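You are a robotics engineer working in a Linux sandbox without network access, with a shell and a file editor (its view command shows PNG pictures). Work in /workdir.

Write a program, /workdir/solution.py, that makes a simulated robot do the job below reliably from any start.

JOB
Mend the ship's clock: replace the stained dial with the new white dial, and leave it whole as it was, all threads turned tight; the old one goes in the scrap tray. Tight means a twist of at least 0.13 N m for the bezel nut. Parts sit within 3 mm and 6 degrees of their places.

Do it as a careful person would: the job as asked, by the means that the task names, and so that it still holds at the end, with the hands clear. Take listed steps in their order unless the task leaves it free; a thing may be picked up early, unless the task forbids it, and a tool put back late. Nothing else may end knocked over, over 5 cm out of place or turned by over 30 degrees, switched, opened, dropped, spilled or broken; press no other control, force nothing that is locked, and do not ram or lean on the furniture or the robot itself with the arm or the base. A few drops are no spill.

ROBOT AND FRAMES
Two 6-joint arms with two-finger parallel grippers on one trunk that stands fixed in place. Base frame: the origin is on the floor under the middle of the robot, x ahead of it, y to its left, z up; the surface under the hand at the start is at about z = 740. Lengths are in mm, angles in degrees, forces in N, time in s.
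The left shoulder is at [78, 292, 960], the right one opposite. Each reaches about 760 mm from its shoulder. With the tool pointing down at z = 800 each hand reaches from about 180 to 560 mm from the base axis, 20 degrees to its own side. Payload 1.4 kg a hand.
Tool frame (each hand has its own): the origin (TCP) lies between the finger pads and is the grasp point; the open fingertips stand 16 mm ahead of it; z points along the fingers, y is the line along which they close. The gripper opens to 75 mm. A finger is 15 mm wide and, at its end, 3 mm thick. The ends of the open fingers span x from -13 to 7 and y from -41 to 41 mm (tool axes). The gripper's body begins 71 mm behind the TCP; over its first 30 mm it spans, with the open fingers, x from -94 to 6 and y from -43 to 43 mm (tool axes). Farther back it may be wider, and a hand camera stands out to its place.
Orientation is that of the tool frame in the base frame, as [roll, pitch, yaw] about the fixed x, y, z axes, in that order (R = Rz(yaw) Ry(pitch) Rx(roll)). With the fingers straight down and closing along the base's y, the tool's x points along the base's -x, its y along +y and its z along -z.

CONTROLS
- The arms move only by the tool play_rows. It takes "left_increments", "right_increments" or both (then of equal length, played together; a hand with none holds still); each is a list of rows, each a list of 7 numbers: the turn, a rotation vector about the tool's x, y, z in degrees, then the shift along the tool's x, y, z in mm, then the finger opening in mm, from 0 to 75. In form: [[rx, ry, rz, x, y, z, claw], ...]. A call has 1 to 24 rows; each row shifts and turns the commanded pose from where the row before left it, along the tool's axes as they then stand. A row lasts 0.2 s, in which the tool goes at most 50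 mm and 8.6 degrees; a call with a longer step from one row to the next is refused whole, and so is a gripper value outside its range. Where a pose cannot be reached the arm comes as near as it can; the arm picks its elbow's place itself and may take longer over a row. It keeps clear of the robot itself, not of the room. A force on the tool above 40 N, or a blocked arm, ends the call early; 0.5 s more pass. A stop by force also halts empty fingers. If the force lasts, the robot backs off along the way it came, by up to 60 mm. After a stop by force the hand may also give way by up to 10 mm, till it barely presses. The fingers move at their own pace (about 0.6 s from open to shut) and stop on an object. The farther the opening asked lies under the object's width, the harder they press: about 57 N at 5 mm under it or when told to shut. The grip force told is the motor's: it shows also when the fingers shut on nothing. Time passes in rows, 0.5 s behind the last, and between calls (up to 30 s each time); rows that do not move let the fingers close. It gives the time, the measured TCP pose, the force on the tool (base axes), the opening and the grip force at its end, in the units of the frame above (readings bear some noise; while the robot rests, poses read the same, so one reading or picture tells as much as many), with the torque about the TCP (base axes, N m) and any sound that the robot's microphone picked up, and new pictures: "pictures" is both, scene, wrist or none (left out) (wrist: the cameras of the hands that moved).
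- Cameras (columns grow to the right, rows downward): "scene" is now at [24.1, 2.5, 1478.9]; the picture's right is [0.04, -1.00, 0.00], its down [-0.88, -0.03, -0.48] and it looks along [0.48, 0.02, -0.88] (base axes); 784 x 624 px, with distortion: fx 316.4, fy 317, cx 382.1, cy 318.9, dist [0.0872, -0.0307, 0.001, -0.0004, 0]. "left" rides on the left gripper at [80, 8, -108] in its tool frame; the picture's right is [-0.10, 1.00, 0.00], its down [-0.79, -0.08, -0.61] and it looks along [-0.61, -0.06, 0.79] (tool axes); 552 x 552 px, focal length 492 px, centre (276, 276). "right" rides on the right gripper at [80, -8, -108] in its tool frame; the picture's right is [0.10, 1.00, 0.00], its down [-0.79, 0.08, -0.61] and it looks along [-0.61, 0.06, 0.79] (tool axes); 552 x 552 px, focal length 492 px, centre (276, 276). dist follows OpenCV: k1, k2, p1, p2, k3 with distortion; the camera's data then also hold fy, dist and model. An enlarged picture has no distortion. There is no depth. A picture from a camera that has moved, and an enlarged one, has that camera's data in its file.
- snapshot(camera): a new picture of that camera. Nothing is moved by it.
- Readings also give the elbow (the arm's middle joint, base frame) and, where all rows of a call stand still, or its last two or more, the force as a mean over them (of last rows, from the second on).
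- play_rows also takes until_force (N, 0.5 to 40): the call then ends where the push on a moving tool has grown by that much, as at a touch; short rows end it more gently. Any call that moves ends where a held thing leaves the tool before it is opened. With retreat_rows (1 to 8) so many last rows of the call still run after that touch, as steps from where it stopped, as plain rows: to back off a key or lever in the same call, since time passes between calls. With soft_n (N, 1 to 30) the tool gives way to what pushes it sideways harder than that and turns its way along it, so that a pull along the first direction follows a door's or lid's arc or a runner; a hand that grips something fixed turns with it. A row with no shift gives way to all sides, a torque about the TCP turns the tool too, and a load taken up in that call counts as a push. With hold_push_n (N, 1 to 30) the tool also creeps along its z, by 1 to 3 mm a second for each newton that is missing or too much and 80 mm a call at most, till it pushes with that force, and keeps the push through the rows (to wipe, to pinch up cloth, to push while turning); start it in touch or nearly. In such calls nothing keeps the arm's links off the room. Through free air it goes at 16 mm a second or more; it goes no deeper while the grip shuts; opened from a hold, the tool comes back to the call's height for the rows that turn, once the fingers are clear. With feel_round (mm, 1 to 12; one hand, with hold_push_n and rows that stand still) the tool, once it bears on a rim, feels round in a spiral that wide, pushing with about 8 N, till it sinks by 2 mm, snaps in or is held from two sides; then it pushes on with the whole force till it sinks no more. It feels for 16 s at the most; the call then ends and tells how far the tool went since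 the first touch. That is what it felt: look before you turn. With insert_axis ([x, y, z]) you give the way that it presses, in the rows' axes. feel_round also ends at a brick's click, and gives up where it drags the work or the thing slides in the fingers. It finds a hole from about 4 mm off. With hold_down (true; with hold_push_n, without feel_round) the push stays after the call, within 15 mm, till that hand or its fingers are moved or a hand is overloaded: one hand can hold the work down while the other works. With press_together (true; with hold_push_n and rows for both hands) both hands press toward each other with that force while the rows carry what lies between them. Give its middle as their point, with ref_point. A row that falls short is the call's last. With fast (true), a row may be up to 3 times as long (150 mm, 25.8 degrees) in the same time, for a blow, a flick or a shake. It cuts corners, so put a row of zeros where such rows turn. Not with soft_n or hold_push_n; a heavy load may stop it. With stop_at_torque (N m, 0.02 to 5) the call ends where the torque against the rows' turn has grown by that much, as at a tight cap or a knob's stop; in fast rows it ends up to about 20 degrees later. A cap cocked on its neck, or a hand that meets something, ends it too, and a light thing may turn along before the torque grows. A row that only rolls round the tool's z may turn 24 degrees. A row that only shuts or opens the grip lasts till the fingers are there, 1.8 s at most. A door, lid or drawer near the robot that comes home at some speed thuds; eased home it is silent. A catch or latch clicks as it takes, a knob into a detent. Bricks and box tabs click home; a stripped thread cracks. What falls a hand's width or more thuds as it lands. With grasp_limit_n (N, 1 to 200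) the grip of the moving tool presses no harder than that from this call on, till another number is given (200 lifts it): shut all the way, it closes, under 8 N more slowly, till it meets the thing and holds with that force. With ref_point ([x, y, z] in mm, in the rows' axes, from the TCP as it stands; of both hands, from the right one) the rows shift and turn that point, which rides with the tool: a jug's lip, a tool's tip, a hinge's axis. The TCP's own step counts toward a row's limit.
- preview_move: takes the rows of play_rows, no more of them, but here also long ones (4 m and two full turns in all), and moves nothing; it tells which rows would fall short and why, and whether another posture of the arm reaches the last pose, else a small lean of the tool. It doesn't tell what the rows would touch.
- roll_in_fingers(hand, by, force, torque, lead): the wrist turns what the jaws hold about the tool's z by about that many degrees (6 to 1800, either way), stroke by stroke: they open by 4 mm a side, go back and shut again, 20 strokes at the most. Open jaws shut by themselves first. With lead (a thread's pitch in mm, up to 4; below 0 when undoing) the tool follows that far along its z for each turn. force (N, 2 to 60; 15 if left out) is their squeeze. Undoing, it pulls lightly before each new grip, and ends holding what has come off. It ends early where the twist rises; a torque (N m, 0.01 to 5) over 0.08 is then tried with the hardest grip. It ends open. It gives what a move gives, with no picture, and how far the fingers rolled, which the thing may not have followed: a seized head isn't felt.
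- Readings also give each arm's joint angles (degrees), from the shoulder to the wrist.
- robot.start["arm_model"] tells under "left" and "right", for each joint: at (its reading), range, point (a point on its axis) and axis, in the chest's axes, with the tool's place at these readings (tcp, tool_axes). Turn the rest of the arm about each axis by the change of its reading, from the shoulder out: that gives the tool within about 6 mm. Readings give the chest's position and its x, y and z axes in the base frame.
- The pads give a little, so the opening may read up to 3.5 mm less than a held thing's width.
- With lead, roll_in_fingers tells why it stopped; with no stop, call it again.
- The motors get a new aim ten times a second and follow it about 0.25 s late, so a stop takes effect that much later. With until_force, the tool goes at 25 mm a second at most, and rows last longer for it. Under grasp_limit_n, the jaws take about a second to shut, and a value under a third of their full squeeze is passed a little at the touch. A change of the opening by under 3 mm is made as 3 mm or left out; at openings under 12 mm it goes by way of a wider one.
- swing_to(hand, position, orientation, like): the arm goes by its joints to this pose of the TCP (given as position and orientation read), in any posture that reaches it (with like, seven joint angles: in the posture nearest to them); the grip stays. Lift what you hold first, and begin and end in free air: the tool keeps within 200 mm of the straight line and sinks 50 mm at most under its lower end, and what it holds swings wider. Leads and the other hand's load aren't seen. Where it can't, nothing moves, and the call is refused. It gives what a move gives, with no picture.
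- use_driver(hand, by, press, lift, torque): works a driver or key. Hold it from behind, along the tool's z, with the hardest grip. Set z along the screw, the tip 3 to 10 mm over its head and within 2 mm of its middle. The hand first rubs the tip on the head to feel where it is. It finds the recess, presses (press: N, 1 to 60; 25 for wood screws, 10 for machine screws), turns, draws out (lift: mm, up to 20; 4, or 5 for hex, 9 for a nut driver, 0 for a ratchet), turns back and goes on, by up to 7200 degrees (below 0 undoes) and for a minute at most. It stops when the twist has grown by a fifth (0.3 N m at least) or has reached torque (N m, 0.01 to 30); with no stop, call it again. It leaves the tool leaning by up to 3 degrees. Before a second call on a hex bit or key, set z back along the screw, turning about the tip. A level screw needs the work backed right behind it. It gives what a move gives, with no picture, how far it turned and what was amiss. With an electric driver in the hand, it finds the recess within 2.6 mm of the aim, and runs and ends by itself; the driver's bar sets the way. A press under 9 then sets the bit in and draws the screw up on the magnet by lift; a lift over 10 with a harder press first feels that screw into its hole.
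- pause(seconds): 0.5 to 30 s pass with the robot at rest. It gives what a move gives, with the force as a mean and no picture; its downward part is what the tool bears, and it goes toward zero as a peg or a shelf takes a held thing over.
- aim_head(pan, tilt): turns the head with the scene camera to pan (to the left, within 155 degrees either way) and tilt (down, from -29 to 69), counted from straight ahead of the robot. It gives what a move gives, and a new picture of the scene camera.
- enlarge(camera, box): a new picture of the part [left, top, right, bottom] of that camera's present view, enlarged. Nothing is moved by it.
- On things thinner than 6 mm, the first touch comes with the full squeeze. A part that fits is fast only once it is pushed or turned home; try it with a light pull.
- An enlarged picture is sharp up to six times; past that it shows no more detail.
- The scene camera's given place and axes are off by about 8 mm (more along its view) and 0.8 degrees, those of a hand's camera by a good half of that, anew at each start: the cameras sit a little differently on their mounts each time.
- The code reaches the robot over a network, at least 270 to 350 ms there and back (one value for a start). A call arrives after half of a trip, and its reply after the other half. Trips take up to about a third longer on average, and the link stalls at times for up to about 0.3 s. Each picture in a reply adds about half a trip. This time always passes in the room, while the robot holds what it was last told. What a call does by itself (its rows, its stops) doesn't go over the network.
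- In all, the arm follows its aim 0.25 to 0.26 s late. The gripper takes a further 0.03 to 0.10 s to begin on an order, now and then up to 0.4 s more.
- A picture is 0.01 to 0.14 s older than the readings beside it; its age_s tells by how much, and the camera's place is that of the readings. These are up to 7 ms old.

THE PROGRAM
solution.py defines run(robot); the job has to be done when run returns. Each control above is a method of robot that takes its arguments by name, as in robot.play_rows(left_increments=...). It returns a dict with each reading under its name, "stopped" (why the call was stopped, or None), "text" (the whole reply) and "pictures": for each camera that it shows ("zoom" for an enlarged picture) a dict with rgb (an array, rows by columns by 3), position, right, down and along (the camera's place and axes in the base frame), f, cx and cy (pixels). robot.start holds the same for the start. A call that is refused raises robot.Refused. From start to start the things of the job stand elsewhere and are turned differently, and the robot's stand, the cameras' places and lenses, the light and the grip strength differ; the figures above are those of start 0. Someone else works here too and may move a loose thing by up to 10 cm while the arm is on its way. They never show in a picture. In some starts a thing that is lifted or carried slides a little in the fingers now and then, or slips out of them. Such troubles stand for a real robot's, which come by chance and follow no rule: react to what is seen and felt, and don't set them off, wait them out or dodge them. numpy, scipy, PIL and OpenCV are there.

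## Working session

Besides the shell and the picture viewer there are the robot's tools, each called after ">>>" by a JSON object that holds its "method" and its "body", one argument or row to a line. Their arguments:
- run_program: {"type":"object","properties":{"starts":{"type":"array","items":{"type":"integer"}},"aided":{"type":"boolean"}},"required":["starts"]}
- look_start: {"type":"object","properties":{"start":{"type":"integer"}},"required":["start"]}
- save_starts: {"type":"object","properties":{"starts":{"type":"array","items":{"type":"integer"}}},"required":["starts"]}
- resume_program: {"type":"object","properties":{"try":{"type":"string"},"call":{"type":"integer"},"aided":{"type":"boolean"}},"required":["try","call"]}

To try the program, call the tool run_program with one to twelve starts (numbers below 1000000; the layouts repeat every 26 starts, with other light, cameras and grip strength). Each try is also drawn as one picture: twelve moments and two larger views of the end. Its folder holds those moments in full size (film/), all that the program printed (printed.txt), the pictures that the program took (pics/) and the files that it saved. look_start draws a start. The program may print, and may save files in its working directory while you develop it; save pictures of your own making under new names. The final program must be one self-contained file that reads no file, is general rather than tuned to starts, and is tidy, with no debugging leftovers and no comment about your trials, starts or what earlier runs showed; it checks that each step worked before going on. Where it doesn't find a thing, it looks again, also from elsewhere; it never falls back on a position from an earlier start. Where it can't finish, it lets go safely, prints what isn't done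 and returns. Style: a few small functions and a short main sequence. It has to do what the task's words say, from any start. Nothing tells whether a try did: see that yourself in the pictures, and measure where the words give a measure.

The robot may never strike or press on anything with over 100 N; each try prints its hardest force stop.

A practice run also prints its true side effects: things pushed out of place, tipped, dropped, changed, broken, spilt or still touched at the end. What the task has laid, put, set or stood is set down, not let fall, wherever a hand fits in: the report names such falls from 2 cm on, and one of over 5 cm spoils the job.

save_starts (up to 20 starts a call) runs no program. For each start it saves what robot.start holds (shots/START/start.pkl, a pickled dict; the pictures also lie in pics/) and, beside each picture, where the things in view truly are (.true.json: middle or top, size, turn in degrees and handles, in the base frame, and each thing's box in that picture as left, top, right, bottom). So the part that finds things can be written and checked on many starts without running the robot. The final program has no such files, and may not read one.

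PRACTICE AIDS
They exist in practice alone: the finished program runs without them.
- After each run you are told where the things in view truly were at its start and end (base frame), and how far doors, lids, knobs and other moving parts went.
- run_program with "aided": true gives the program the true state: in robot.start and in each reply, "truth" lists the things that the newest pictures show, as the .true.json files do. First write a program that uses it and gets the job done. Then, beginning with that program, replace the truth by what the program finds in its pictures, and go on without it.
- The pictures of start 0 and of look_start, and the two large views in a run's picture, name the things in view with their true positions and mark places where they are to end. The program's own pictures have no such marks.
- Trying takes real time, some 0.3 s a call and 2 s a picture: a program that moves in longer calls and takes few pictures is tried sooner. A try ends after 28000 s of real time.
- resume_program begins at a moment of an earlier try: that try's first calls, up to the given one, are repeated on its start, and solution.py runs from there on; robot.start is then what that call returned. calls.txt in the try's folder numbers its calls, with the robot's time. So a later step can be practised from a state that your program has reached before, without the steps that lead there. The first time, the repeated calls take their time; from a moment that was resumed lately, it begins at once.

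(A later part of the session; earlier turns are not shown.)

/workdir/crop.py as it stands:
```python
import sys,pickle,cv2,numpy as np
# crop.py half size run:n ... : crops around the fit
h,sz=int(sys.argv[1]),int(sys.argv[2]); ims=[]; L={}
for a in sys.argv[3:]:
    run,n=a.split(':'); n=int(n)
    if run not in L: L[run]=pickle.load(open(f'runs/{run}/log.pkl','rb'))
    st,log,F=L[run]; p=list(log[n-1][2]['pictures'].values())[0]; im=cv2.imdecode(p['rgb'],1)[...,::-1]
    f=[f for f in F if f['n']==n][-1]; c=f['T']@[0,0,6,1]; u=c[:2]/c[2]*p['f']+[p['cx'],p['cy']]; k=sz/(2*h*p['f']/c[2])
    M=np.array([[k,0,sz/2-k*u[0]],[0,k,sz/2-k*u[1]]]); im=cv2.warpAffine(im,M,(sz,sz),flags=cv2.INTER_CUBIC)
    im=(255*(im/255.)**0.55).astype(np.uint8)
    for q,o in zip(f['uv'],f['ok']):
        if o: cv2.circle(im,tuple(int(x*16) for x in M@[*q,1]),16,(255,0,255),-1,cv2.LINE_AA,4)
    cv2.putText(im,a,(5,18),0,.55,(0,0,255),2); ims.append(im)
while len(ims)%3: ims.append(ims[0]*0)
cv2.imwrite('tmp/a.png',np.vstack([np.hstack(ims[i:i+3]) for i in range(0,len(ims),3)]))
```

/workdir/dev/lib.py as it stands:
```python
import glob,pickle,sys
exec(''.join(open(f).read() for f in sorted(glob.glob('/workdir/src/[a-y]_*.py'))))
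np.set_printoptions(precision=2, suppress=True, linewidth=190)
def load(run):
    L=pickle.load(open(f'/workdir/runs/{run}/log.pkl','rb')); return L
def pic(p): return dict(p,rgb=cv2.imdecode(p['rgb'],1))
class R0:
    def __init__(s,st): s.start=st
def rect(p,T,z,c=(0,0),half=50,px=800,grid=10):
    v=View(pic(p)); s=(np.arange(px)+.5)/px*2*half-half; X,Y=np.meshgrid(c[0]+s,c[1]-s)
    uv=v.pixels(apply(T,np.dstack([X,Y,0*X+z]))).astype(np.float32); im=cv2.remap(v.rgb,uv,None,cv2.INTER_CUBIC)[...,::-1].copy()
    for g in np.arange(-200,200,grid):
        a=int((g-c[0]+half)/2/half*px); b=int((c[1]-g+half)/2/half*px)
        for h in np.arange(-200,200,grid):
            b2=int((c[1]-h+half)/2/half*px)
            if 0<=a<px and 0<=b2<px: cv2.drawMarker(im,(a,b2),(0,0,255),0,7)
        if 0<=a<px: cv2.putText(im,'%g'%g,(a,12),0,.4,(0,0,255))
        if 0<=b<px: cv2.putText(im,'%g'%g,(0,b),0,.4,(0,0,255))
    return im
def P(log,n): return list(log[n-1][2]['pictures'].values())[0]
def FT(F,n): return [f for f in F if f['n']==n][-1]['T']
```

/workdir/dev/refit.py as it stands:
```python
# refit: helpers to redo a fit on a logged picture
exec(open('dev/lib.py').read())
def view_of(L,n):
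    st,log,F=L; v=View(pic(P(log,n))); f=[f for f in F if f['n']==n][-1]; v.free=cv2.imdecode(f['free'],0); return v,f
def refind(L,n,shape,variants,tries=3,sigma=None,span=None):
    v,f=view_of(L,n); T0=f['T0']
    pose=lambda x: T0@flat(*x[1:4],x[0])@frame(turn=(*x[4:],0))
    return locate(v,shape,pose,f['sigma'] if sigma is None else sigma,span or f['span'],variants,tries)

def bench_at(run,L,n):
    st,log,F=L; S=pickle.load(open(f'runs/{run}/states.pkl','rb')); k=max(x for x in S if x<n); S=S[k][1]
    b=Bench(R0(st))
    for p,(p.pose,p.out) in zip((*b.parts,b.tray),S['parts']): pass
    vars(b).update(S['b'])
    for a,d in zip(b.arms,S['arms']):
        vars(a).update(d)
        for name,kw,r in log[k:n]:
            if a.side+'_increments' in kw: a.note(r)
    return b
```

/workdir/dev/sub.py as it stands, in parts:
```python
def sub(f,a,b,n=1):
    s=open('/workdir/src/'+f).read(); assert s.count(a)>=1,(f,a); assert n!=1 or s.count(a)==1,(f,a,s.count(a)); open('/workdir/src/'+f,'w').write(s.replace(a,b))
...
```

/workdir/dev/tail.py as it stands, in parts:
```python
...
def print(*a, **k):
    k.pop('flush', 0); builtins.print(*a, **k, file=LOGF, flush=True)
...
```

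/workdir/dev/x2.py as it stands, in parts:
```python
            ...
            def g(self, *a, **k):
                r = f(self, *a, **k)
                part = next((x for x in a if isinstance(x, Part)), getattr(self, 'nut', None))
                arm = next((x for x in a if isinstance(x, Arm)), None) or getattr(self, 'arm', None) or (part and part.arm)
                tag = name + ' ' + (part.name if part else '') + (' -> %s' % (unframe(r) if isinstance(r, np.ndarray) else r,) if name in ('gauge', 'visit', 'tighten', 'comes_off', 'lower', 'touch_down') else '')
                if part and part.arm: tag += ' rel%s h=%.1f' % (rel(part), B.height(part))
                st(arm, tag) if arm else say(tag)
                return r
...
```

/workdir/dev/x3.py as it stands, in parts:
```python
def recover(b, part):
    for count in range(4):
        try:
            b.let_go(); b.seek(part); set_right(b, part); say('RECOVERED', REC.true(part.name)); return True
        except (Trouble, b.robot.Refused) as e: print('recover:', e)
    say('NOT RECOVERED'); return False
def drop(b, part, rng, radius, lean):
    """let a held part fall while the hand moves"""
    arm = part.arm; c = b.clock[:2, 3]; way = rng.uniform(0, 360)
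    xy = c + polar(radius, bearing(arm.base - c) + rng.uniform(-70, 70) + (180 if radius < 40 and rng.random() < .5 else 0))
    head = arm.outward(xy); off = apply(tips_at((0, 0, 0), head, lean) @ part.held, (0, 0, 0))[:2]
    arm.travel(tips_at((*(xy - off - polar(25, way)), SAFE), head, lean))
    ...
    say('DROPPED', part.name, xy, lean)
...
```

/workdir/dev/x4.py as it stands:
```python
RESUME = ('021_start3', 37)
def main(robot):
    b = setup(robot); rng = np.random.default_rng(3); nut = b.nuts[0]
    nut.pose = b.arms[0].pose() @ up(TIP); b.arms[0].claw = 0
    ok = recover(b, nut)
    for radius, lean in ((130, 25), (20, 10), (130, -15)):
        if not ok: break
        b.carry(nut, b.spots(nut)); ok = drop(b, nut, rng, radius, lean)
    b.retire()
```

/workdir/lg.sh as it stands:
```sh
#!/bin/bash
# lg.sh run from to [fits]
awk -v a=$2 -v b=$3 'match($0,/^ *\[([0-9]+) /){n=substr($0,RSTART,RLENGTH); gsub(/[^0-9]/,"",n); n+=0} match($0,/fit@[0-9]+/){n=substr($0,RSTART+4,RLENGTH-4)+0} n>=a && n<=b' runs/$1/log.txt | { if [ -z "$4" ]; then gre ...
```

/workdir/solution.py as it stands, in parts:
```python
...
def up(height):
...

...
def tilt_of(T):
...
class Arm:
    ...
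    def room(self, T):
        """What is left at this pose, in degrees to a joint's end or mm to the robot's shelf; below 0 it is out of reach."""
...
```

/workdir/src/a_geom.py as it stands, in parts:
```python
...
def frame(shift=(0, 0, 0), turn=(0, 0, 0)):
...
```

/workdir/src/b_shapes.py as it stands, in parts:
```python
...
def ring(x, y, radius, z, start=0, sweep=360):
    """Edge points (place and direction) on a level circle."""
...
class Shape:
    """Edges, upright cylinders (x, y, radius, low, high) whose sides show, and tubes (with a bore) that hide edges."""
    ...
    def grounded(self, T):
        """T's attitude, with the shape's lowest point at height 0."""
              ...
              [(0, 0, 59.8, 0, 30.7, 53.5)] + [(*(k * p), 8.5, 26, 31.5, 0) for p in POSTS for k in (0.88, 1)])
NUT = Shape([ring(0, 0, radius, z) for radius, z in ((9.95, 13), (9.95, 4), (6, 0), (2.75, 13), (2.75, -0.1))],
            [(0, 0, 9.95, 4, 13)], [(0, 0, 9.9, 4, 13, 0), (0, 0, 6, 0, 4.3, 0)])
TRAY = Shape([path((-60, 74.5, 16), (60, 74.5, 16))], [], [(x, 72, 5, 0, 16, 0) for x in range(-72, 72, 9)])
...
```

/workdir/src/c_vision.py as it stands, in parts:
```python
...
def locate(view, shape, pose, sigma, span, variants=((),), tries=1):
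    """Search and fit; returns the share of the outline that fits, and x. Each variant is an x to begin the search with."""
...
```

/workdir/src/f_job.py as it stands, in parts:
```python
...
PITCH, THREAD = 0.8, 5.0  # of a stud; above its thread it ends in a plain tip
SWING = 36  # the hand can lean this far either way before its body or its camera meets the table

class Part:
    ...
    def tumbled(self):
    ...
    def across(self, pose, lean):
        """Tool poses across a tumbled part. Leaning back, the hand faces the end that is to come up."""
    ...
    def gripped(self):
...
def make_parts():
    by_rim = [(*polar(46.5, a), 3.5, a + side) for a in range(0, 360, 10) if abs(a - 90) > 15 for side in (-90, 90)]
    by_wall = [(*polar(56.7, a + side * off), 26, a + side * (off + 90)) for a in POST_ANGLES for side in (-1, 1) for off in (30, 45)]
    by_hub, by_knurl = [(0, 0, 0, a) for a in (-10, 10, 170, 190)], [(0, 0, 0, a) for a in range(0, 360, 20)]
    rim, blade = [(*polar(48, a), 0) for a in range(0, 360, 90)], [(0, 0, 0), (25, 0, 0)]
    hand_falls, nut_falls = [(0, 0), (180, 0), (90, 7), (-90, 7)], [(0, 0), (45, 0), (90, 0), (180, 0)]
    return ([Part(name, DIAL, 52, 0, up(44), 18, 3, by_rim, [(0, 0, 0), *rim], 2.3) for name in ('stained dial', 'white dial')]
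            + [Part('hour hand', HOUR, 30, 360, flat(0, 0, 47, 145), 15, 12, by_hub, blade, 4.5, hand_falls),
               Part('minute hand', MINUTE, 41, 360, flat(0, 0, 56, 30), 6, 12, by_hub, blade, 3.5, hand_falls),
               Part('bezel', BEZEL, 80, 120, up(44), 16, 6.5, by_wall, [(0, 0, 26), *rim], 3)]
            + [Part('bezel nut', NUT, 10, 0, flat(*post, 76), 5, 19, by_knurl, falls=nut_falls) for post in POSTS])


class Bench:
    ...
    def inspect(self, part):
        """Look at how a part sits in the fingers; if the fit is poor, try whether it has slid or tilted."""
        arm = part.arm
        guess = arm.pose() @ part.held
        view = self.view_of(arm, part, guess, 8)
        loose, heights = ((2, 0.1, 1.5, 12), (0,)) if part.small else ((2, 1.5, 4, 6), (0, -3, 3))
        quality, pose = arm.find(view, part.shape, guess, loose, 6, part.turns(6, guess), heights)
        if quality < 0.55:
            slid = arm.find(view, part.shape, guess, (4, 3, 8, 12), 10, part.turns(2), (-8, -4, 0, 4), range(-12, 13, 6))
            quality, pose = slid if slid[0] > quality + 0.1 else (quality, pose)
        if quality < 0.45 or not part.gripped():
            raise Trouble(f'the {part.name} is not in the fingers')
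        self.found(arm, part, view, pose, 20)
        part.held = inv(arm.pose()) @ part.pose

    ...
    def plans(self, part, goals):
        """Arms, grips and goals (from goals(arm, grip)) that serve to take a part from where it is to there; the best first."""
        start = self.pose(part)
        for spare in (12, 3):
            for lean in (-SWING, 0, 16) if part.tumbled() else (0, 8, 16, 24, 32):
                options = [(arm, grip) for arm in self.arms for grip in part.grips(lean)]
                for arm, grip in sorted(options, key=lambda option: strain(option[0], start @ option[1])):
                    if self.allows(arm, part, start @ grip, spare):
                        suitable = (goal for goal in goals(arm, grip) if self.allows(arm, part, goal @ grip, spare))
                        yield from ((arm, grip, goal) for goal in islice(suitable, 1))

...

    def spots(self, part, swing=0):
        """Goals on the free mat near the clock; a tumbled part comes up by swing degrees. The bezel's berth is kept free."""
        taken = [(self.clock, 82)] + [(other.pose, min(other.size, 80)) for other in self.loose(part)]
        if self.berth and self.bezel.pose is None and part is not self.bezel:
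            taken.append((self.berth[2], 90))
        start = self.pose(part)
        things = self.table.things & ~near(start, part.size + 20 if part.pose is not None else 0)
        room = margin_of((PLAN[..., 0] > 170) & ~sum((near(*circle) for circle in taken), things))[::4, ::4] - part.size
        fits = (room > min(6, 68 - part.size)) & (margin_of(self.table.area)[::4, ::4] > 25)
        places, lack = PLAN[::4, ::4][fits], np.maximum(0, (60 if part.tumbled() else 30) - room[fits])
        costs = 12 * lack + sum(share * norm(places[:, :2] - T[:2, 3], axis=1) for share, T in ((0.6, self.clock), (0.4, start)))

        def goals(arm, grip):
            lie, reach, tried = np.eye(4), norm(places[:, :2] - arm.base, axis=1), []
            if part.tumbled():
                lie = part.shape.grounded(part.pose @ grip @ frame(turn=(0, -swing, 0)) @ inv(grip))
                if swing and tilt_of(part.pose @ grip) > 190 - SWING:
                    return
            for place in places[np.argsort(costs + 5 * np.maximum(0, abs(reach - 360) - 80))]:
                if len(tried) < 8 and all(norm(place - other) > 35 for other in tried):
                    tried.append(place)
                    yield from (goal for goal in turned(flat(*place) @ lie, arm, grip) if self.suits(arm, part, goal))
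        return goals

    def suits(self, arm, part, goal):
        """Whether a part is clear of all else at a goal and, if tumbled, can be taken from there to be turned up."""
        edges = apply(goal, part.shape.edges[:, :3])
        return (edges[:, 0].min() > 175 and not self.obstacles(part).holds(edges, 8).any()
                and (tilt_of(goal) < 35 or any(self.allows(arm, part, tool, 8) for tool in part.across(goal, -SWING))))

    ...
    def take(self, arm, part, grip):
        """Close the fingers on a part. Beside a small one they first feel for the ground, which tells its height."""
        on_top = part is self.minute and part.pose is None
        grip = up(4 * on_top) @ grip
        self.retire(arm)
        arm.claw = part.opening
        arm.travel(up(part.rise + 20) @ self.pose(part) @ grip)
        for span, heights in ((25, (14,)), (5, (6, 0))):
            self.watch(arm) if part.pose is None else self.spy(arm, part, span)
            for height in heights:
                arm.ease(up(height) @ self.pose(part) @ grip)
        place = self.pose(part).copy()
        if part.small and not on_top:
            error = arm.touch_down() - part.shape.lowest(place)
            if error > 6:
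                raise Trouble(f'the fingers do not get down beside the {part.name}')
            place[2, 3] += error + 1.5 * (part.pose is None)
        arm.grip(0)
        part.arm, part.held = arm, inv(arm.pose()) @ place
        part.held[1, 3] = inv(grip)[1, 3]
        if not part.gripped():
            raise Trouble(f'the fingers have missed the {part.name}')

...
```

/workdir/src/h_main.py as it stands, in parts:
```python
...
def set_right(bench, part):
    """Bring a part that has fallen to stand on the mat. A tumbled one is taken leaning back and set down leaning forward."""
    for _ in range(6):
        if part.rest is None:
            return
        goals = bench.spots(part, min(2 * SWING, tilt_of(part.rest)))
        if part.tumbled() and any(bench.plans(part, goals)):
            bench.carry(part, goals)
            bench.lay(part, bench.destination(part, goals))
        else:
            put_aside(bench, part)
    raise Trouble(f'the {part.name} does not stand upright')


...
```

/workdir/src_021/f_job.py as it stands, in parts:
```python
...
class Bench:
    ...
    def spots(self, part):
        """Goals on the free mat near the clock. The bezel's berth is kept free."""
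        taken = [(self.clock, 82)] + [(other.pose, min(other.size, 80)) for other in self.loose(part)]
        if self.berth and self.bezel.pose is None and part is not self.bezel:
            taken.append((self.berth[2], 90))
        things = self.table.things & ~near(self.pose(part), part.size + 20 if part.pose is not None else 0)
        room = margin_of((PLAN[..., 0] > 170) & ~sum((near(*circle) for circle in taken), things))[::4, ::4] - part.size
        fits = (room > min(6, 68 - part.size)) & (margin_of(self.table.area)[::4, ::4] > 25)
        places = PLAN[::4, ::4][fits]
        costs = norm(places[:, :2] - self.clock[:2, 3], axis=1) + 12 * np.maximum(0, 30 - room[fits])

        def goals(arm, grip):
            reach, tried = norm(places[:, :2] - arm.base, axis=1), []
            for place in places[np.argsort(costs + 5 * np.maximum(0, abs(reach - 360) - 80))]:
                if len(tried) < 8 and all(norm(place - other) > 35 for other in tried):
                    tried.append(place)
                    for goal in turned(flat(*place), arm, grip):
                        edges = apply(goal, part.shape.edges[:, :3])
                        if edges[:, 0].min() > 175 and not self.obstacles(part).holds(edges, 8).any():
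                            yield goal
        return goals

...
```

>>> {"method": "resume_program", "body": {
  "try": "021_start3",
  "call": 37,
  "aided": true
}}

```text
start 3: the program ran to its end; ended at 268 s after 66 calls; force stops 0; side effects: none; picture: runs/022_start3/film.png
truly, at the start (base frame, mm): clock case middle [390.0, 44.0, 783.0], turned -43.0 degrees; white dial middle [395.0, 244.0, 745.0], turned 92.0 degrees; glazed bezel middle [380.0, 33.0, 800.0], turned -43.0 degrees; hour hand middle [384.0, 50.0, 792.0], turned -43.0 degrees; minute hand middle [402.0, 36.0, 800.0], turned -43.0 degrees; bezel nut middle [456.0, 24.0, 822.0], turned -43.0 degrees; bezel nut middle [366.0, 108.0, 822.0], turned -43.0 degrees; bezel nut middle [338.0, -12.0, 822.0], turned -43.0 degrees; stained dial middle [388.0, 41.0, 789.0], turned -43.0 degrees; scrap tray top [530.0, -182.0, 744.0], turned -90.0 degrees; scrap tray middle [530.0, -182.0, 748.0], turned -90.0 degrees
truly, at the end (base frame, mm): clock case middle [390.0, 44.0, 783.0], turned -43.0 degrees; white dial middle [395.0, 244.0, 745.0], turned 92.0 degrees; glazed bezel middle [380.0, 33.0, 800.0], turned -43.0 degrees; hour hand middle [384.0, 50.0, 792.0], turned -43.0 degrees; minute hand middle [402.0, 36.0, 800.0], turned -43.0 degrees; bezel nut middle [483.0, 347.0, 750.0], turned -176.0 degrees; bezel nut middle [366.0, 108.0, 822.0], turned -43.0 degrees; bezel nut middle [338.0, -12.0, 822.0], turned -43.0 degrees; stained dial middle [388.0, 41.0, 789.0], turned -43.0 degrees; scrap tray top [530.0, -182.0, 744.0], turned -90.0 degrees; steel clamp nut middle [330.0, 522.0, 747.0], turned -90.0 degrees; red lock knob middle [388.0, 522.0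, 746.0], turned -90.0 degrees; rest saddle middle [467.0, 524.0, 759.0], turned -90.0 degrees; tail runner middle [400.0, 632.0, 766.0], turned -90.0 degrees; scrap tray middle [530.0, -182.0, 748.0], turned -90.0 degrees; tailstock middle [558.0, 519.0, 780.0], turned -90.0 degrees
calls 66 sim 268.2 real 834
```

```bash
cd /workdir && W=230 ./lg.sh 022_start3 0 70 1 | cut -c1-200
```

```text
 fit@2 q=0.92 n=105 [5.78 0.77 -3.95 0.05 0.23 0.29]
 fit@3 q=0.79 n=1350 [-0. 0.13 -0.02 -0.09 -0.06 0.11 -0.06 0.02 0.01]
 fit@5 q=0.77 n=376 [-0.01 0.03 -0.01 -0.16 0.34 0.23 0.06 0.11 -0.01]
 fit@5 q=0.77 n=376 [-0.37 0.71 -0.67 -0.06 0.36 0.18 -0.03 0.1 -0.02]
 fit@6 q=0.26 n=122 [0. -0.26 0.04 -3.48 -0.22 -0.05]
[6] gauge bezel nut -> None tip [448.8 32.54 141.66] head -37.9 z [4.3 -2.68] aim-read [-1.56 1.3 -5.06] F [-2.34, 0.97, -0.21] w 74.5 0.1
 fit@8 q=0.41 n=124 [-0. 11.73 -26.19 1.13 0. -0.02]
 fit@8 q=0.44 n=122 [6.97 20.35 -31.06 0.3 -0.05 -0.13]
 fit@8 q=0.40 n=156 [-86.52 15.64 28.51 -1.06 1.51 -0.95]
 fit@8 q=0.28 n=165 [-0. 13.51 -26.85 0.33 0.45 -0.27]
 fit@8 q=0.54 n=123 [0.01 -22.41 5.33 -4.3 0.94 1.21]
 fit@8 q=0.48 n=148 [-175.36 -23.11 0.76 0.71 2.56 3.39]
 fit@8 q=0.48 n=113 [88.94 -20.51 16.02 -2.86 -0.92 0.7 ]
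 fit@8 q=0.64 n=164 [0.01 -22.9 5.75 -2.83 -0.24 0.08]
[8] visit bezel nut -> True
[8] SEEK bezel nut [405.79 42.4 817.67] yaw -126 tilt 180 80 180 [('bezel nut', [401, 42, 814], 157, 180), ('bezel nut', [366, 108, 822], -43, 0), ('bezel nut', [338, -12, 822], -43, 0)]
 fit@10 q=0.61 n=164 [-0. -0. 0.01 -0.73 -0.86 0.01]
 fit@12 q=0.59 n=164 [-0.01 -0.45 0.27 -0.12 -0.31 0.06]
[15] touch tip [405.35 42.57 67.8 ] head -35.9 z [-0.05 -0.14] aim-read [-0.01 0.58 -9.17] F [2.0, -1.4, 2.8] w 30.4 0.2
[16] take bezel nut rel[-54.13 -23.23 4.74 134.69 -119.28 0.48] h=4.7 tip [405.88 43.2 67.7 ] head -35.9 z [0.32 0.2 ] aim-read [-0.41 0.08 -9.07] F [2.48, -1.89, 3.25] w 19.1 59.0
[17] lift rows 8 [-55.9 -23.35 22.41 134.32 -119.13 -0.05] h=22.4 F [-0.7, 1.1, -1.5]
[17] lift bezel nut rel[-55.9 -23.35 22.41 134.32 -119.13 -0.05] h=22.4 tip [404.41 44.39 85.37] head -36.0 z [-0.08 0.5 ] aim-read [1.6 -0.69 4.28] F [-0.7, 1.1, -1.5] w 18.7 58.9
 fit@18 q=0.54 n=118 [0.31 0.16 -0.02 -0. -0.6 -0.3 ]
 fit@18 q=0.57 n=119 [0.02 0.41 -0.19 -0.44 -1.1 -0.2 ]
 fit@20 q=0.41 n=119 [-0.02 -0.26 -0.08 -0. -0.15 -0.09]
 fit@20 q=0.50 n=120 [0.09 -1.04 0.02 1.28 6.24 -2.21]
recover: the bezel nut is not in the fingers
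[21] lift rows 6 [-198.9 248.64 -13.61 168. -63.32 0.34] h=-13.6 F [0.1, 0.6, -0.2]
[21] lift bezel nut rel[-198.9 248.64 -13.61 168. -63.32 0.34] h=-13.6 tip [483.82 341.12 49.35] head 5.5 z [-1. 0.48] aim-read [0.77 -0.51 4.22] F [0.1, 0.6, -0.2] w 18.7 59.3
[25] release bezel nut
 fit@28 q=0.52 n=123 [0.02 -2.68 3.41 -4.52 0.07 -0.02]
 fit@28 q=0.52 n=122 [4.66 0.25 3.98 -4.72 -0.07 0.41]
 fit@28 q=0.36 n=157 [-178.43 -15.24 1.92 -2.77 0.02 -0.2 ]
 fit@28 q=0.74 n=164 [0.02 -1.33 3.59 -7.44 -0.15 -0.09]
[28] visit bezel nut -> True
[28] SEEK bezel nut [483.85 344.81 745.56] yaw -84 tilt 180 13 180 []
 fit@30 q=0.61 n=159 [0. 0.89 -5.85 -1.49 0.28 1.05]
 fit@32 q=0.58 n=157 [-0.82 -0.29 0.2 -1.79 0.4 1.33]
[35] touch tip [483.3 338.27 0.74] head -264.4 z [2.91 -32.47] aim-read [0.95 -0.16 -9.02] F [-2.2, -0.4, 3.7] w 30.2 0.4
[36] take bezel nut rel[-198.29 246.33 -64.52 167.04 -64.28 -1.47] h=-64.5 tip [483.06 337.39 0.3 ] head -264.3 z [3. -32.72] aim-read [1.25 0.04 -8.52] F [-0.3, 0.29, 2.5] w 18.5 58.6
[37] lift rows 8 [-199.24 244.41 -46.19 166.58 -64.1 -1.58] h=-46.2 F [1.4, 1.7, -2.8]
[37] lift bezel nut rel[-199.24 244.41 -46.19 166.58 -64.1 -1.58] h=-46.2 tip [480.97 336.59 18.63] head -264.3 z [2.62 -32.84] aim-read [1.96 0.68 3.66] F [1.4, 1.7, -2.8] w 18.5 58.7
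 fit@38 q=0.53 n=128 [0.47 0.09 -0.86 0. -0.25 -0.19]
 fit@38 q=0.52 n=129 [0.01 0.09 -0.85 0.16 -0.2 -0.63]
 fit@40 q=0.31 n=127 [-4.46 -0.56 -0.29 0. 0.36 -0.02]
 fit@40 q=0.33 n=128 [-3.87 -0.07 0.35 -0.94 5.75 -0.38]
recover: the bezel nut is not in the fingers
[41] lift rows 7 [-199.46 249.44 -10.47 -120.05 48.94 88.52] h=-10.5 F [0.6, 1.1, -1.9]
[41] lift bezel nut rel[-199.46 249.44 -10.47 -120.05 48.94 88.52] h=-10.5 tip [483.39 352.43 61.29] head -266.2 z [-3.74 34.05] aim-read [1.85 1.11 4.26] F [0.6, 1.1, -1.9] w 18.3 58.3
[45] release bezel nut
 fit@48 q=0.24 n=123 [0. -7.01 1.65 -0.56 -0.03 -0.02]
 fit@48 q=0.39 n=148 [-171.48 -11.91 5.07 2.46 0.53 -0.82]
 fit@48 q=0.84 n=148 [-83.79 -3.97 -2.06 -0.82 2.92 0.24]
 fit@48 q=0.40 n=164 [0. 0.12 7.91 -1.47 0.09 0.16]
[48] visit bezel nut -> True
[48] SEEK bezel nut [481.68 339.51 749.13] yaw -176 tilt 87 10 90 [('bezel nut', [483, 347, 750], -176, 90), ('bezel nut', [366, 108, 822], -43, 0), ('bezel nut', [338, -12, 822], -43, 0)]
 fit@50 q=0.88 n=148 [-0.86 4.5 -5.61 -4.14 0.43 0.03]
 fit@52 q=0.72 n=147 [0.95 1. -1.25 -4.96 -1.81 -0.14]
[55] touch tip [488.49 337.1 8.3 ] head -265.4 z [1.99 -38.12] aim-read [-1.5 -0.8 -20.71] F [-3.6, -1.8, 9.4] w 30.4 0.1
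recover: the fingers do not get down beside the bezel nut
 fit@58 q=0.34 n=123 [0. -8.17 11.11 -0.7 0.06 -0. ]
 fit@58 q=0.43 n=148 [-88.49 -13.88 13.81 4.15 0.22 0.02]
 fit@58 q=0.89 n=141 [-0.69 -3.65 7.85 -3.05 1.78 0.12]
 fit@58 q=0.41 n=164 [0.01 -0.89 17.85 -1.87 0.92 -0.17]
[58] visit bezel nut -> True
[58] SEEK bezel nut [483.53 340.49 746.9 ] yaw -176 tilt 88 10 90 [('bezel nut', [483, 347, 750], -176, 90), ('bezel nut', [366, 108, 822], -43, 0), ('bezel nut', [338, -12, 822], -43, 0)]
 fit@60 q=0.84 n=148 [-0. 2.97 -6.65 -3.85 -0.26 -0.02]
 fit@62 q=0.79 n=147 [0.26 1.02 -0.41 -4.58 -1.08 -0.07]
[65] touch tip [488.15 337.07 4.05] head -265.6 z [2.34 -36.17] aim-read [-0.14 1.32 -14. ] F [-3.6, -1.2, 7.2] w 30.2 0.5
recover: the fingers do not get down beside the bezel nut
[65] NOT RECOVERED
[66] end
```

```bash
cd /workdir && python ov.py 022_start3 4 400 8 10 12 20 28 32 38 40 48 50 52 62 && cp tmp/a.png tmp/b.png; python crop.py 24 420 022_start3:12 022_start3:20 022_start3:32 022_start3:40 022_start3:52 022_start3:48
```

```text
(no output)
```

View /workdir/tmp/b.png

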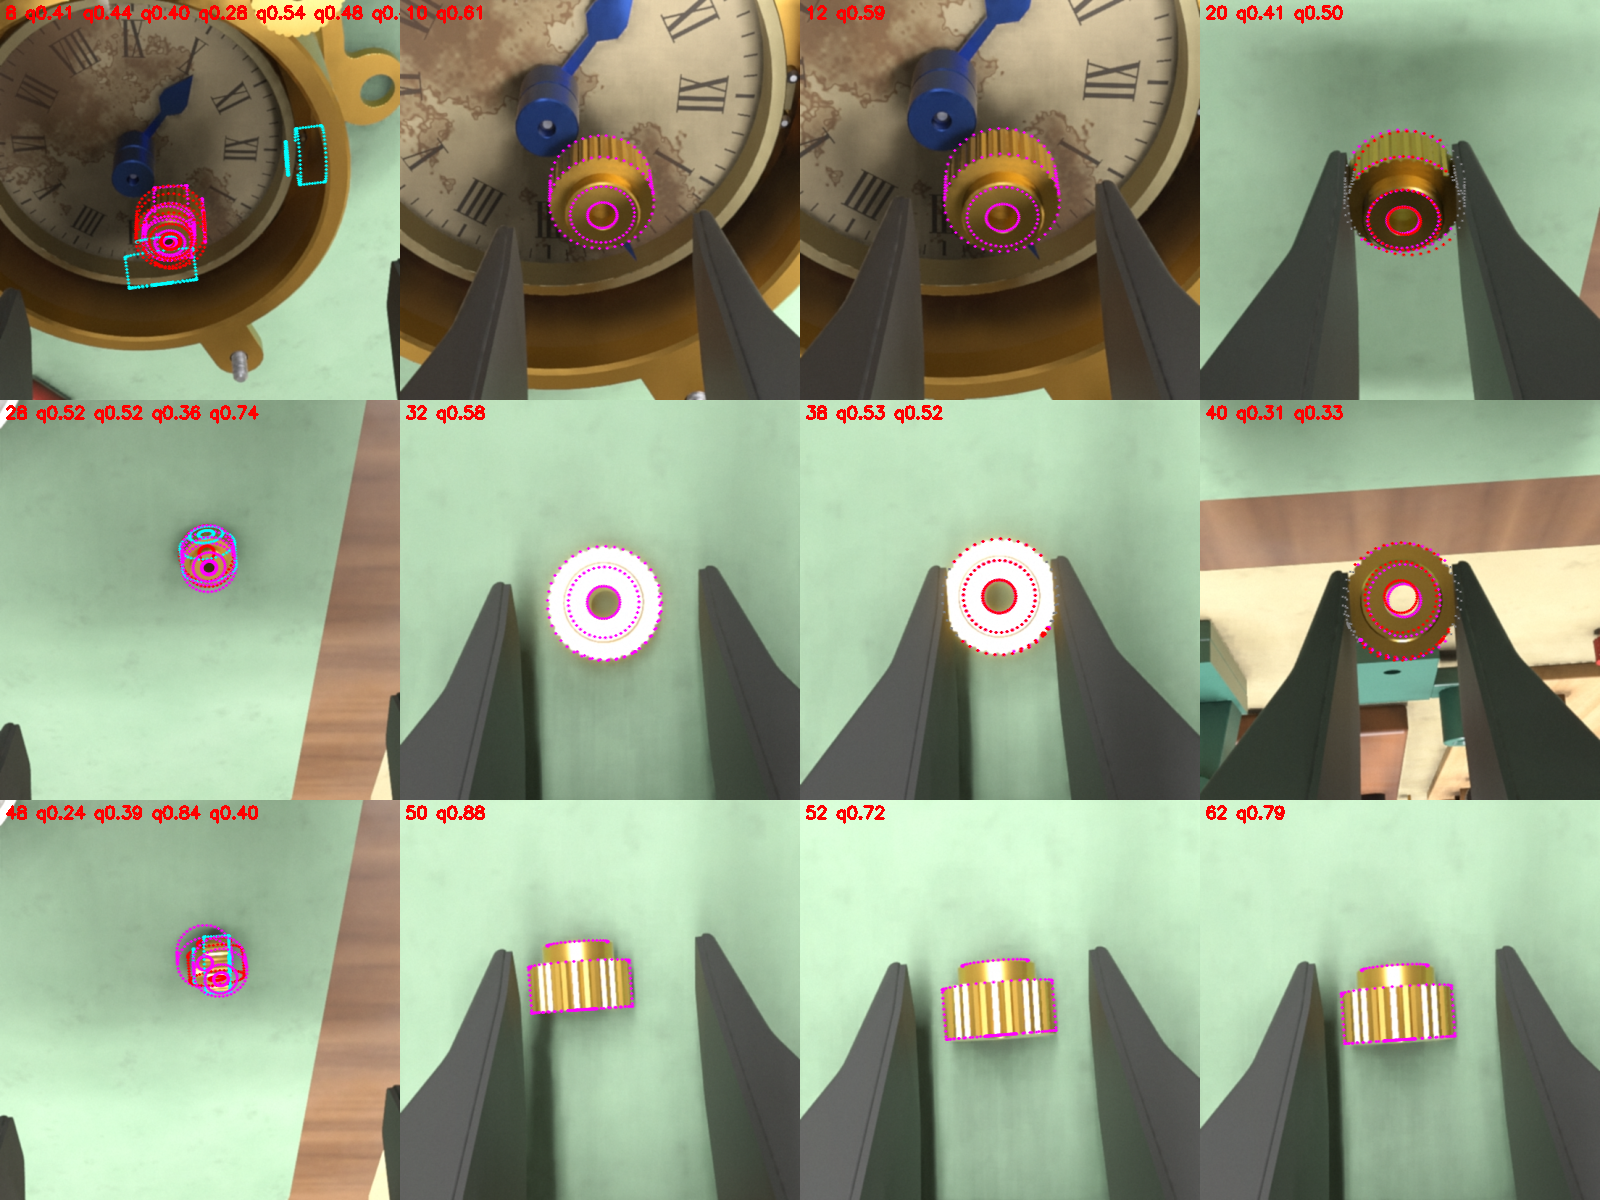

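View /workdir/tmp/a.png

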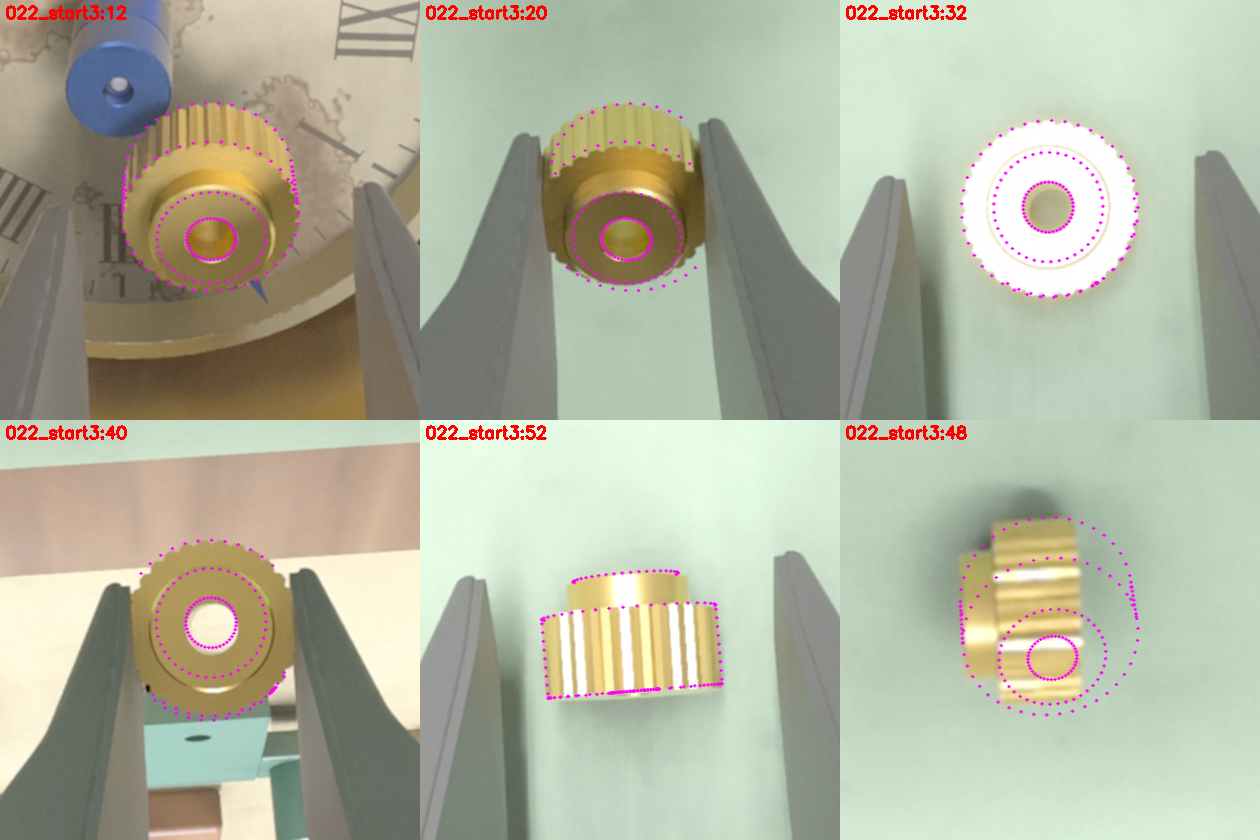

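```bash
cd /workdir && cat > dev/t7.py <<'EOF'
exec(open('dev/refit.py').read())
L=load('022_start3'); L2=load('021_start4'); L3=load('021_start8')
def nut(rk,rf,zf,sides):
    return Shape([ring(0,0,r,z) for r,z in ((rk,13),(rk,4),(rf,zf),(2.75,13),(2.75,-.1))],[(0,0,rk,4,13)][:sides]+[(0,0,rf,0,4)][:sides-1 if sides else 0],[(0,0,rk-.05,4,13,0),(0,0,rf,0,4.3,0)])
old=Shape([ring(0, 0, 9.95, 13), ring(0, 0, 9.95, 4), ring(0, 0, 2.75, 13)], [], [(0, 0, 9.9, 4, 13, 0), (0, 0, 6, 0, 4, 0)])
def re(L,n,sh):
    v,f=view_of(L,n); f=max((g for g in L[2] if g['n']==n),key=lambda g:g['q']); T0=f['T']
    q,x=locate(v,sh,lambda x:T0@frame(x[:3],x[3:]),[4,4,4,2,2,2],3,[()],1); return q,(T0@frame(x[:3]))[2,3]-T0[2,3]
ups=[(l,f['n']) for l in (L2,L3) for f in l[2] if len(f['sigma'])==6 and f['sigma'][2]!=6 and 90<len(f['uv'])<125 and f['n']<100][:14]
for name,sh in [('old',old)]+[(str(a),nut(*a)) for a in ((9.95,7,0.2,0),(9.95,6.8,0,1),(9.95,7,0.2,1),(9.95,7,0.2,2),(9.8,7,0.2,2),(9.8,6.8,0.1,2))]:
    A=np.array([re(L,n,sh) for n in (8,10,12,18,20,28,32,38,40,48,52,62)]); B=np.array([re(l,n,sh) for l,n in ups])
    print(name.ljust(20),A[:,0],'%.2f'%A[:,0].mean(),A[-3:,1],'| upright %.2f dz %.1f %.1f'%(B[:,0].mean(),B[:,1].mean(),B[:,1].std()),B[:,0].min().round(2))
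EOF
python dev/t7.py
```

```text
old                  [0.84 0.71 0.67 0.66 0.58 0.93 0.64 0.61 0.56 0.83 0.71 0.78] 0.71 [-0.56  0.44 -1.1 ] | upright 0.66 dz 0.2 0.9 0.4
(9.95, 7, 0.2, 0)    [0.79 0.76 0.78 0.69 0.52 0.8  0.85 0.86 0.54 0.78 0.68 0.77] 0.73 [-1.97  0.48 -0.96] | upright 0.64 dz 0.1 0.9 0.33
(9.95, 6.8, 0, 1)    [0.67 0.72 0.69 0.71 0.49 0.83 0.74 0.75 0.58 0.82 0.67 0.74] 0.70 [ 0.9  -0.24  0.43] | upright 0.64 dz 0.3 1.0 0.34
(9.95, 7, 0.2, 1)    [0.78 0.75 0.76 0.69 0.52 0.83 0.75 0.83 0.5  0.81 0.72 0.76] 0.72 [-0.81 -0.14  0.19] | upright 0.65 dz 0.3 1.1 0.35
(9.95, 7, 0.2, 2)    [0.76 0.75 0.76 0.67 0.55 0.8  0.86 0.79 0.56 0.77 0.7  0.75] 0.73 [-1.1  -0.06  0.32] | upright 0.64 dz 0.3 1.1 0.35
(9.8, 7, 0.2, 2)     [0.76 0.71 0.75 0.66 0.57 0.69 0.78 0.72 0.58 0.83 0.62 0.71] 0.70 [-0.41 -0.48 -0.17] | upright 0.67 dz -0.7 1.3 0.33
(9.8, 6.8, 0.1, 2)   [0.74 0.75 0.71 0.73 0.57 0.78 0.83 0.79 0.61 0.84 0.66 0.76] 0.73 [-0.14 -0.81 -1.5 ] | upright 0.68 dz -1.0 1.1 0.34
```

```bash
cd /workdir && python - <<'EOF'
exec(open('dev/sub.py').read())
F='f_job.py'
sub('b_shapes.py','''((9.95, 13), (9.95, 4), (6, 0), (2.75, 13), (2.75, -0.1))],
            [(0, 0, 9.95, 4, 13)], [(0, 0, 9.9, 4, 13, 0), (0, 0, 6, 0, 4.3, 0)])''','''((9.9, 13), (9.9, 4), (6.9, 0.2), (2.75, 13), (2.75, -0.1))],
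            [(0, 0, 9.9, 4, 13), (0, 0, 6.9, 0, 4)], [(0, 0, 9.85, 4, 13, 0), (0, 0, 6.9, 0, 4.3, 0)])''')
sub(F,'''SWING = 36  # the hand can lean this far either way before its body or its camera meets the table''','''BACK, FORE = -31, 37  # the hand can lean this far before its body, or its camera, meets the table''')
sub(F,'for lean in (-SWING, 0, 16) if','for lean in (BACK, 0, 16) if')
sub(F,'part.across(goal, -SWING)','part.across(goal, BACK)')
sub(F,'''    def spots(self, part, swing=0):
        """Goals on the free mat near the clock; a tumbled part comes up by swing degrees. The bezel's berth is kept free."""''','''    def spots(self, part, turn_up=False):
        """Goals on the free mat near the clock, for a tumbled part as it lies or turned up. The bezel's berth is kept free."""''')
sub(F,'np.maximum(0, (60 if part.tumbled() else 30) - room[fits])','np.maximum(0, 30 - room[fits])')
sub(F,'''                lie = part.shape.grounded(part.pose @ grip @ frame(turn=(0, -swing, 0)) @ inv(grip))
                if swing and tilt_of(part.pose @ grip) > 190 - SWING:
                    return
''','''                tool = part.pose @ grip
                if turn_up and tilt_of(tool) > 158:
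                    return
                swing = turn_up * min(tilt_of(part.pose), 180 - tilt_of(tool) + FORE)
                lie = part.shape.grounded(tool @ frame(turn=(0, -swing, 0)) @ inv(grip))
''')
sub(F,'if len(tried) < 8 and','if len(tried) < (20 if part.small else 8) and')
sub(F,'if error > 6:','if error > (10 if part.tumbled() else 6):')
sub(F,'if quality < 0.45 or not part.gripped():','if not part.gripped() or (quality < 0.45 and not part.tumbled()):')
sub(F,'(45, 0), (90, 0), (180, 0)]','(53, 0), (90, 0), (180, 0)]')
sub('h_main.py','bench.spots(part, min(2 * SWING, tilt_of(part.rest)))','bench.spots(part, turn_up=True)')
EOF
python dev/fake2.py 0 3 2>&1 | cut -c1-150;./build.sh dev/x0.py dev/x2.py dev/x3.py dev/x4.py; python -m py_compile solution.py
```

```text
0 bezel nut 1 0 [397.  72.]: l0 ->1 l31 ->0  calls 20 cpu 1
0 bezel nut 1 1 [247. 153.]: l31 ->0  calls 12 cpu 0
0 bezel nut 2 0 [350.  95.]: l0 ->2 l31 ->0  calls 22 cpu 2
0 bezel nut 2 1 [301.  16.]: drag ->2 l0 ->2 l31 ->0  calls 27 cpu 3
0 bezel nut 3 0 [379.  59.]: l31 ->2 l31 ->0  calls 20 cpu 2
0 bezel nut 3 1 [312. 181.]: l31 ->2 l31 ->0  calls 20 cpu 2
0 minute hand 1 1 [291. 144.]: l0 ->1 l31 ->2 l31 ->0  calls 33 cpu 3
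0 minute hand 2 1 [347. -40.]: r0 ->2 r31 ->0  calls 22 cpu 1
0 minute hand 3 1 [240.  64.]: l0 ->3 l31 ->0  calls 21 cpu 1
0 hour hand 1 2 [392.  76.]: l0 ->1 l31 ->2 l31 ->0  calls 32 cpu 1
0 hour hand 2 2 [362.  67.]: l0 ->2 l31 ->0  calls 21 cpu 1
0 hour hand 3 2 [396.  66.]: l0 ->3 l31 ->0  calls 20 cpu 1
3 bezel nut 1 0 [363.  46.]: r31 ->0  calls 11 cpu 0
3 bezel nut 1 1 [315. -69.]: l0 ->1 l31 ->0  calls 22 cpu 1
3 bezel nut 2 0 [397.  24.]: l0 ->2 l31 ->0  calls 21 cpu 2
3 bezel nut 2 1 [293. -40.]: r31 ->0  calls 11 cpu 0
3 bezel nut 3 0 [375.  14.]: l31 ->2 l31 ->0  calls 21 cpu 1
3 bezel nut 3 1 [317. -39.]: r31 ->2 r31 ->0  calls 22 cpu 1
3 minute hand 1 1 [332. -43.]: drag TROUBLE the minute hand is out of reach calls 0 cpu 0
3 minute hand 2 1 [244.  51.]: l0 ->2 l31 ->0  calls 21 cpu 1
3 minute hand 3 1 [299.   2.]: r0 ->3 r31 ->0  calls 24 cpu 1
3 hour hand 1 2 [381.  69.]: l0 ->1 l31 ->3 l31 ->0  calls 34 cpu 1
3 hour hand 2 2 [415.  34.]: drag ->2 l0 ->2 l31 ->0  calls 25 cpu 2
3 hour hand 3 2 [405.  26.]: r0 ->3 r31 ->0  calls 22 cpu 1
```

>>> {"method": "resume_program", "body": {
  "try": "021_start3",
  "call": 37,
  "aided": true
}}

```text
start 3: the program ran to its end; ended at 400 s after 142 calls; force stops 0; side effects: sc nut0 on the floor; picture: runs/023_start3/film.png
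truly, at the start (base frame, mm): clock case middle [390.0, 44.0, 783.0], turned -43.0 degrees; white dial middle [395.0, 244.0, 745.0], turned 92.0 degrees; glazed bezel middle [380.0, 33.0, 800.0], turned -43.0 degrees; hour hand middle [384.0, 50.0, 792.0], turned -43.0 degrees; minute hand middle [402.0, 36.0, 800.0], turned -43.0 degrees; bezel nut middle [456.0, 24.0, 822.0], turned -43.0 degrees; bezel nut middle [366.0, 108.0, 822.0], turned -43.0 degrees; bezel nut middle [338.0, -12.0, 822.0], turned -43.0 degrees; stained dial middle [388.0, 41.0, 789.0], turned -43.0 degrees; scrap tray top [530.0, -182.0, 744.0], turned -90.0 degrees; scrap tray middle [530.0, -182.0, 748.0], turned -90.0 degrees
truly, at the end (base frame, mm): clock case middle [390.0, 44.0, 783.0], turned -43.0 degrees; white dial middle [395.0, 244.0, 745.0], turned 92.0 degrees; glazed bezel middle [380.0, 33.0, 800.0], turned -43.0 degrees; hour hand middle [384.0, 50.0, 792.0], turned -43.0 degrees; minute hand middle [402.0, 36.0, 800.0], turned -43.0 degrees; bezel nut middle [410.0, 335.0, 10.0], turned 169.0 degrees; bezel nut middle [366.0, 108.0, 822.0], turned -43.0 degrees; bezel nut middle [338.0, -12.0, 822.0], turned -43.0 degrees; stained dial middle [388.0, 41.0, 789.0], turned -43.0 degrees; scrap tray top [530.0, -182.0, 744.0], turned -90.0 degrees; steel clamp nut middle [330.0, 522.0, 747.0], turned -90.0 degrees; red lock knob middle [388.0, 522.0, 746.0], turned -90.0 degrees; rest saddle middle [467.0, 524.0, 759.0], turned -90.0 degrees; tail runner middle [400.0, 632.0, 766.0], turned -90.0 degrees; scrap tray middle [530.0, -182.0, 748.0], turned -90.0 degrees; tailstock middle [558.0, 519.0, 780.0], turned -90.0 degrees
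calls 142 sim 400.2 real 753
```

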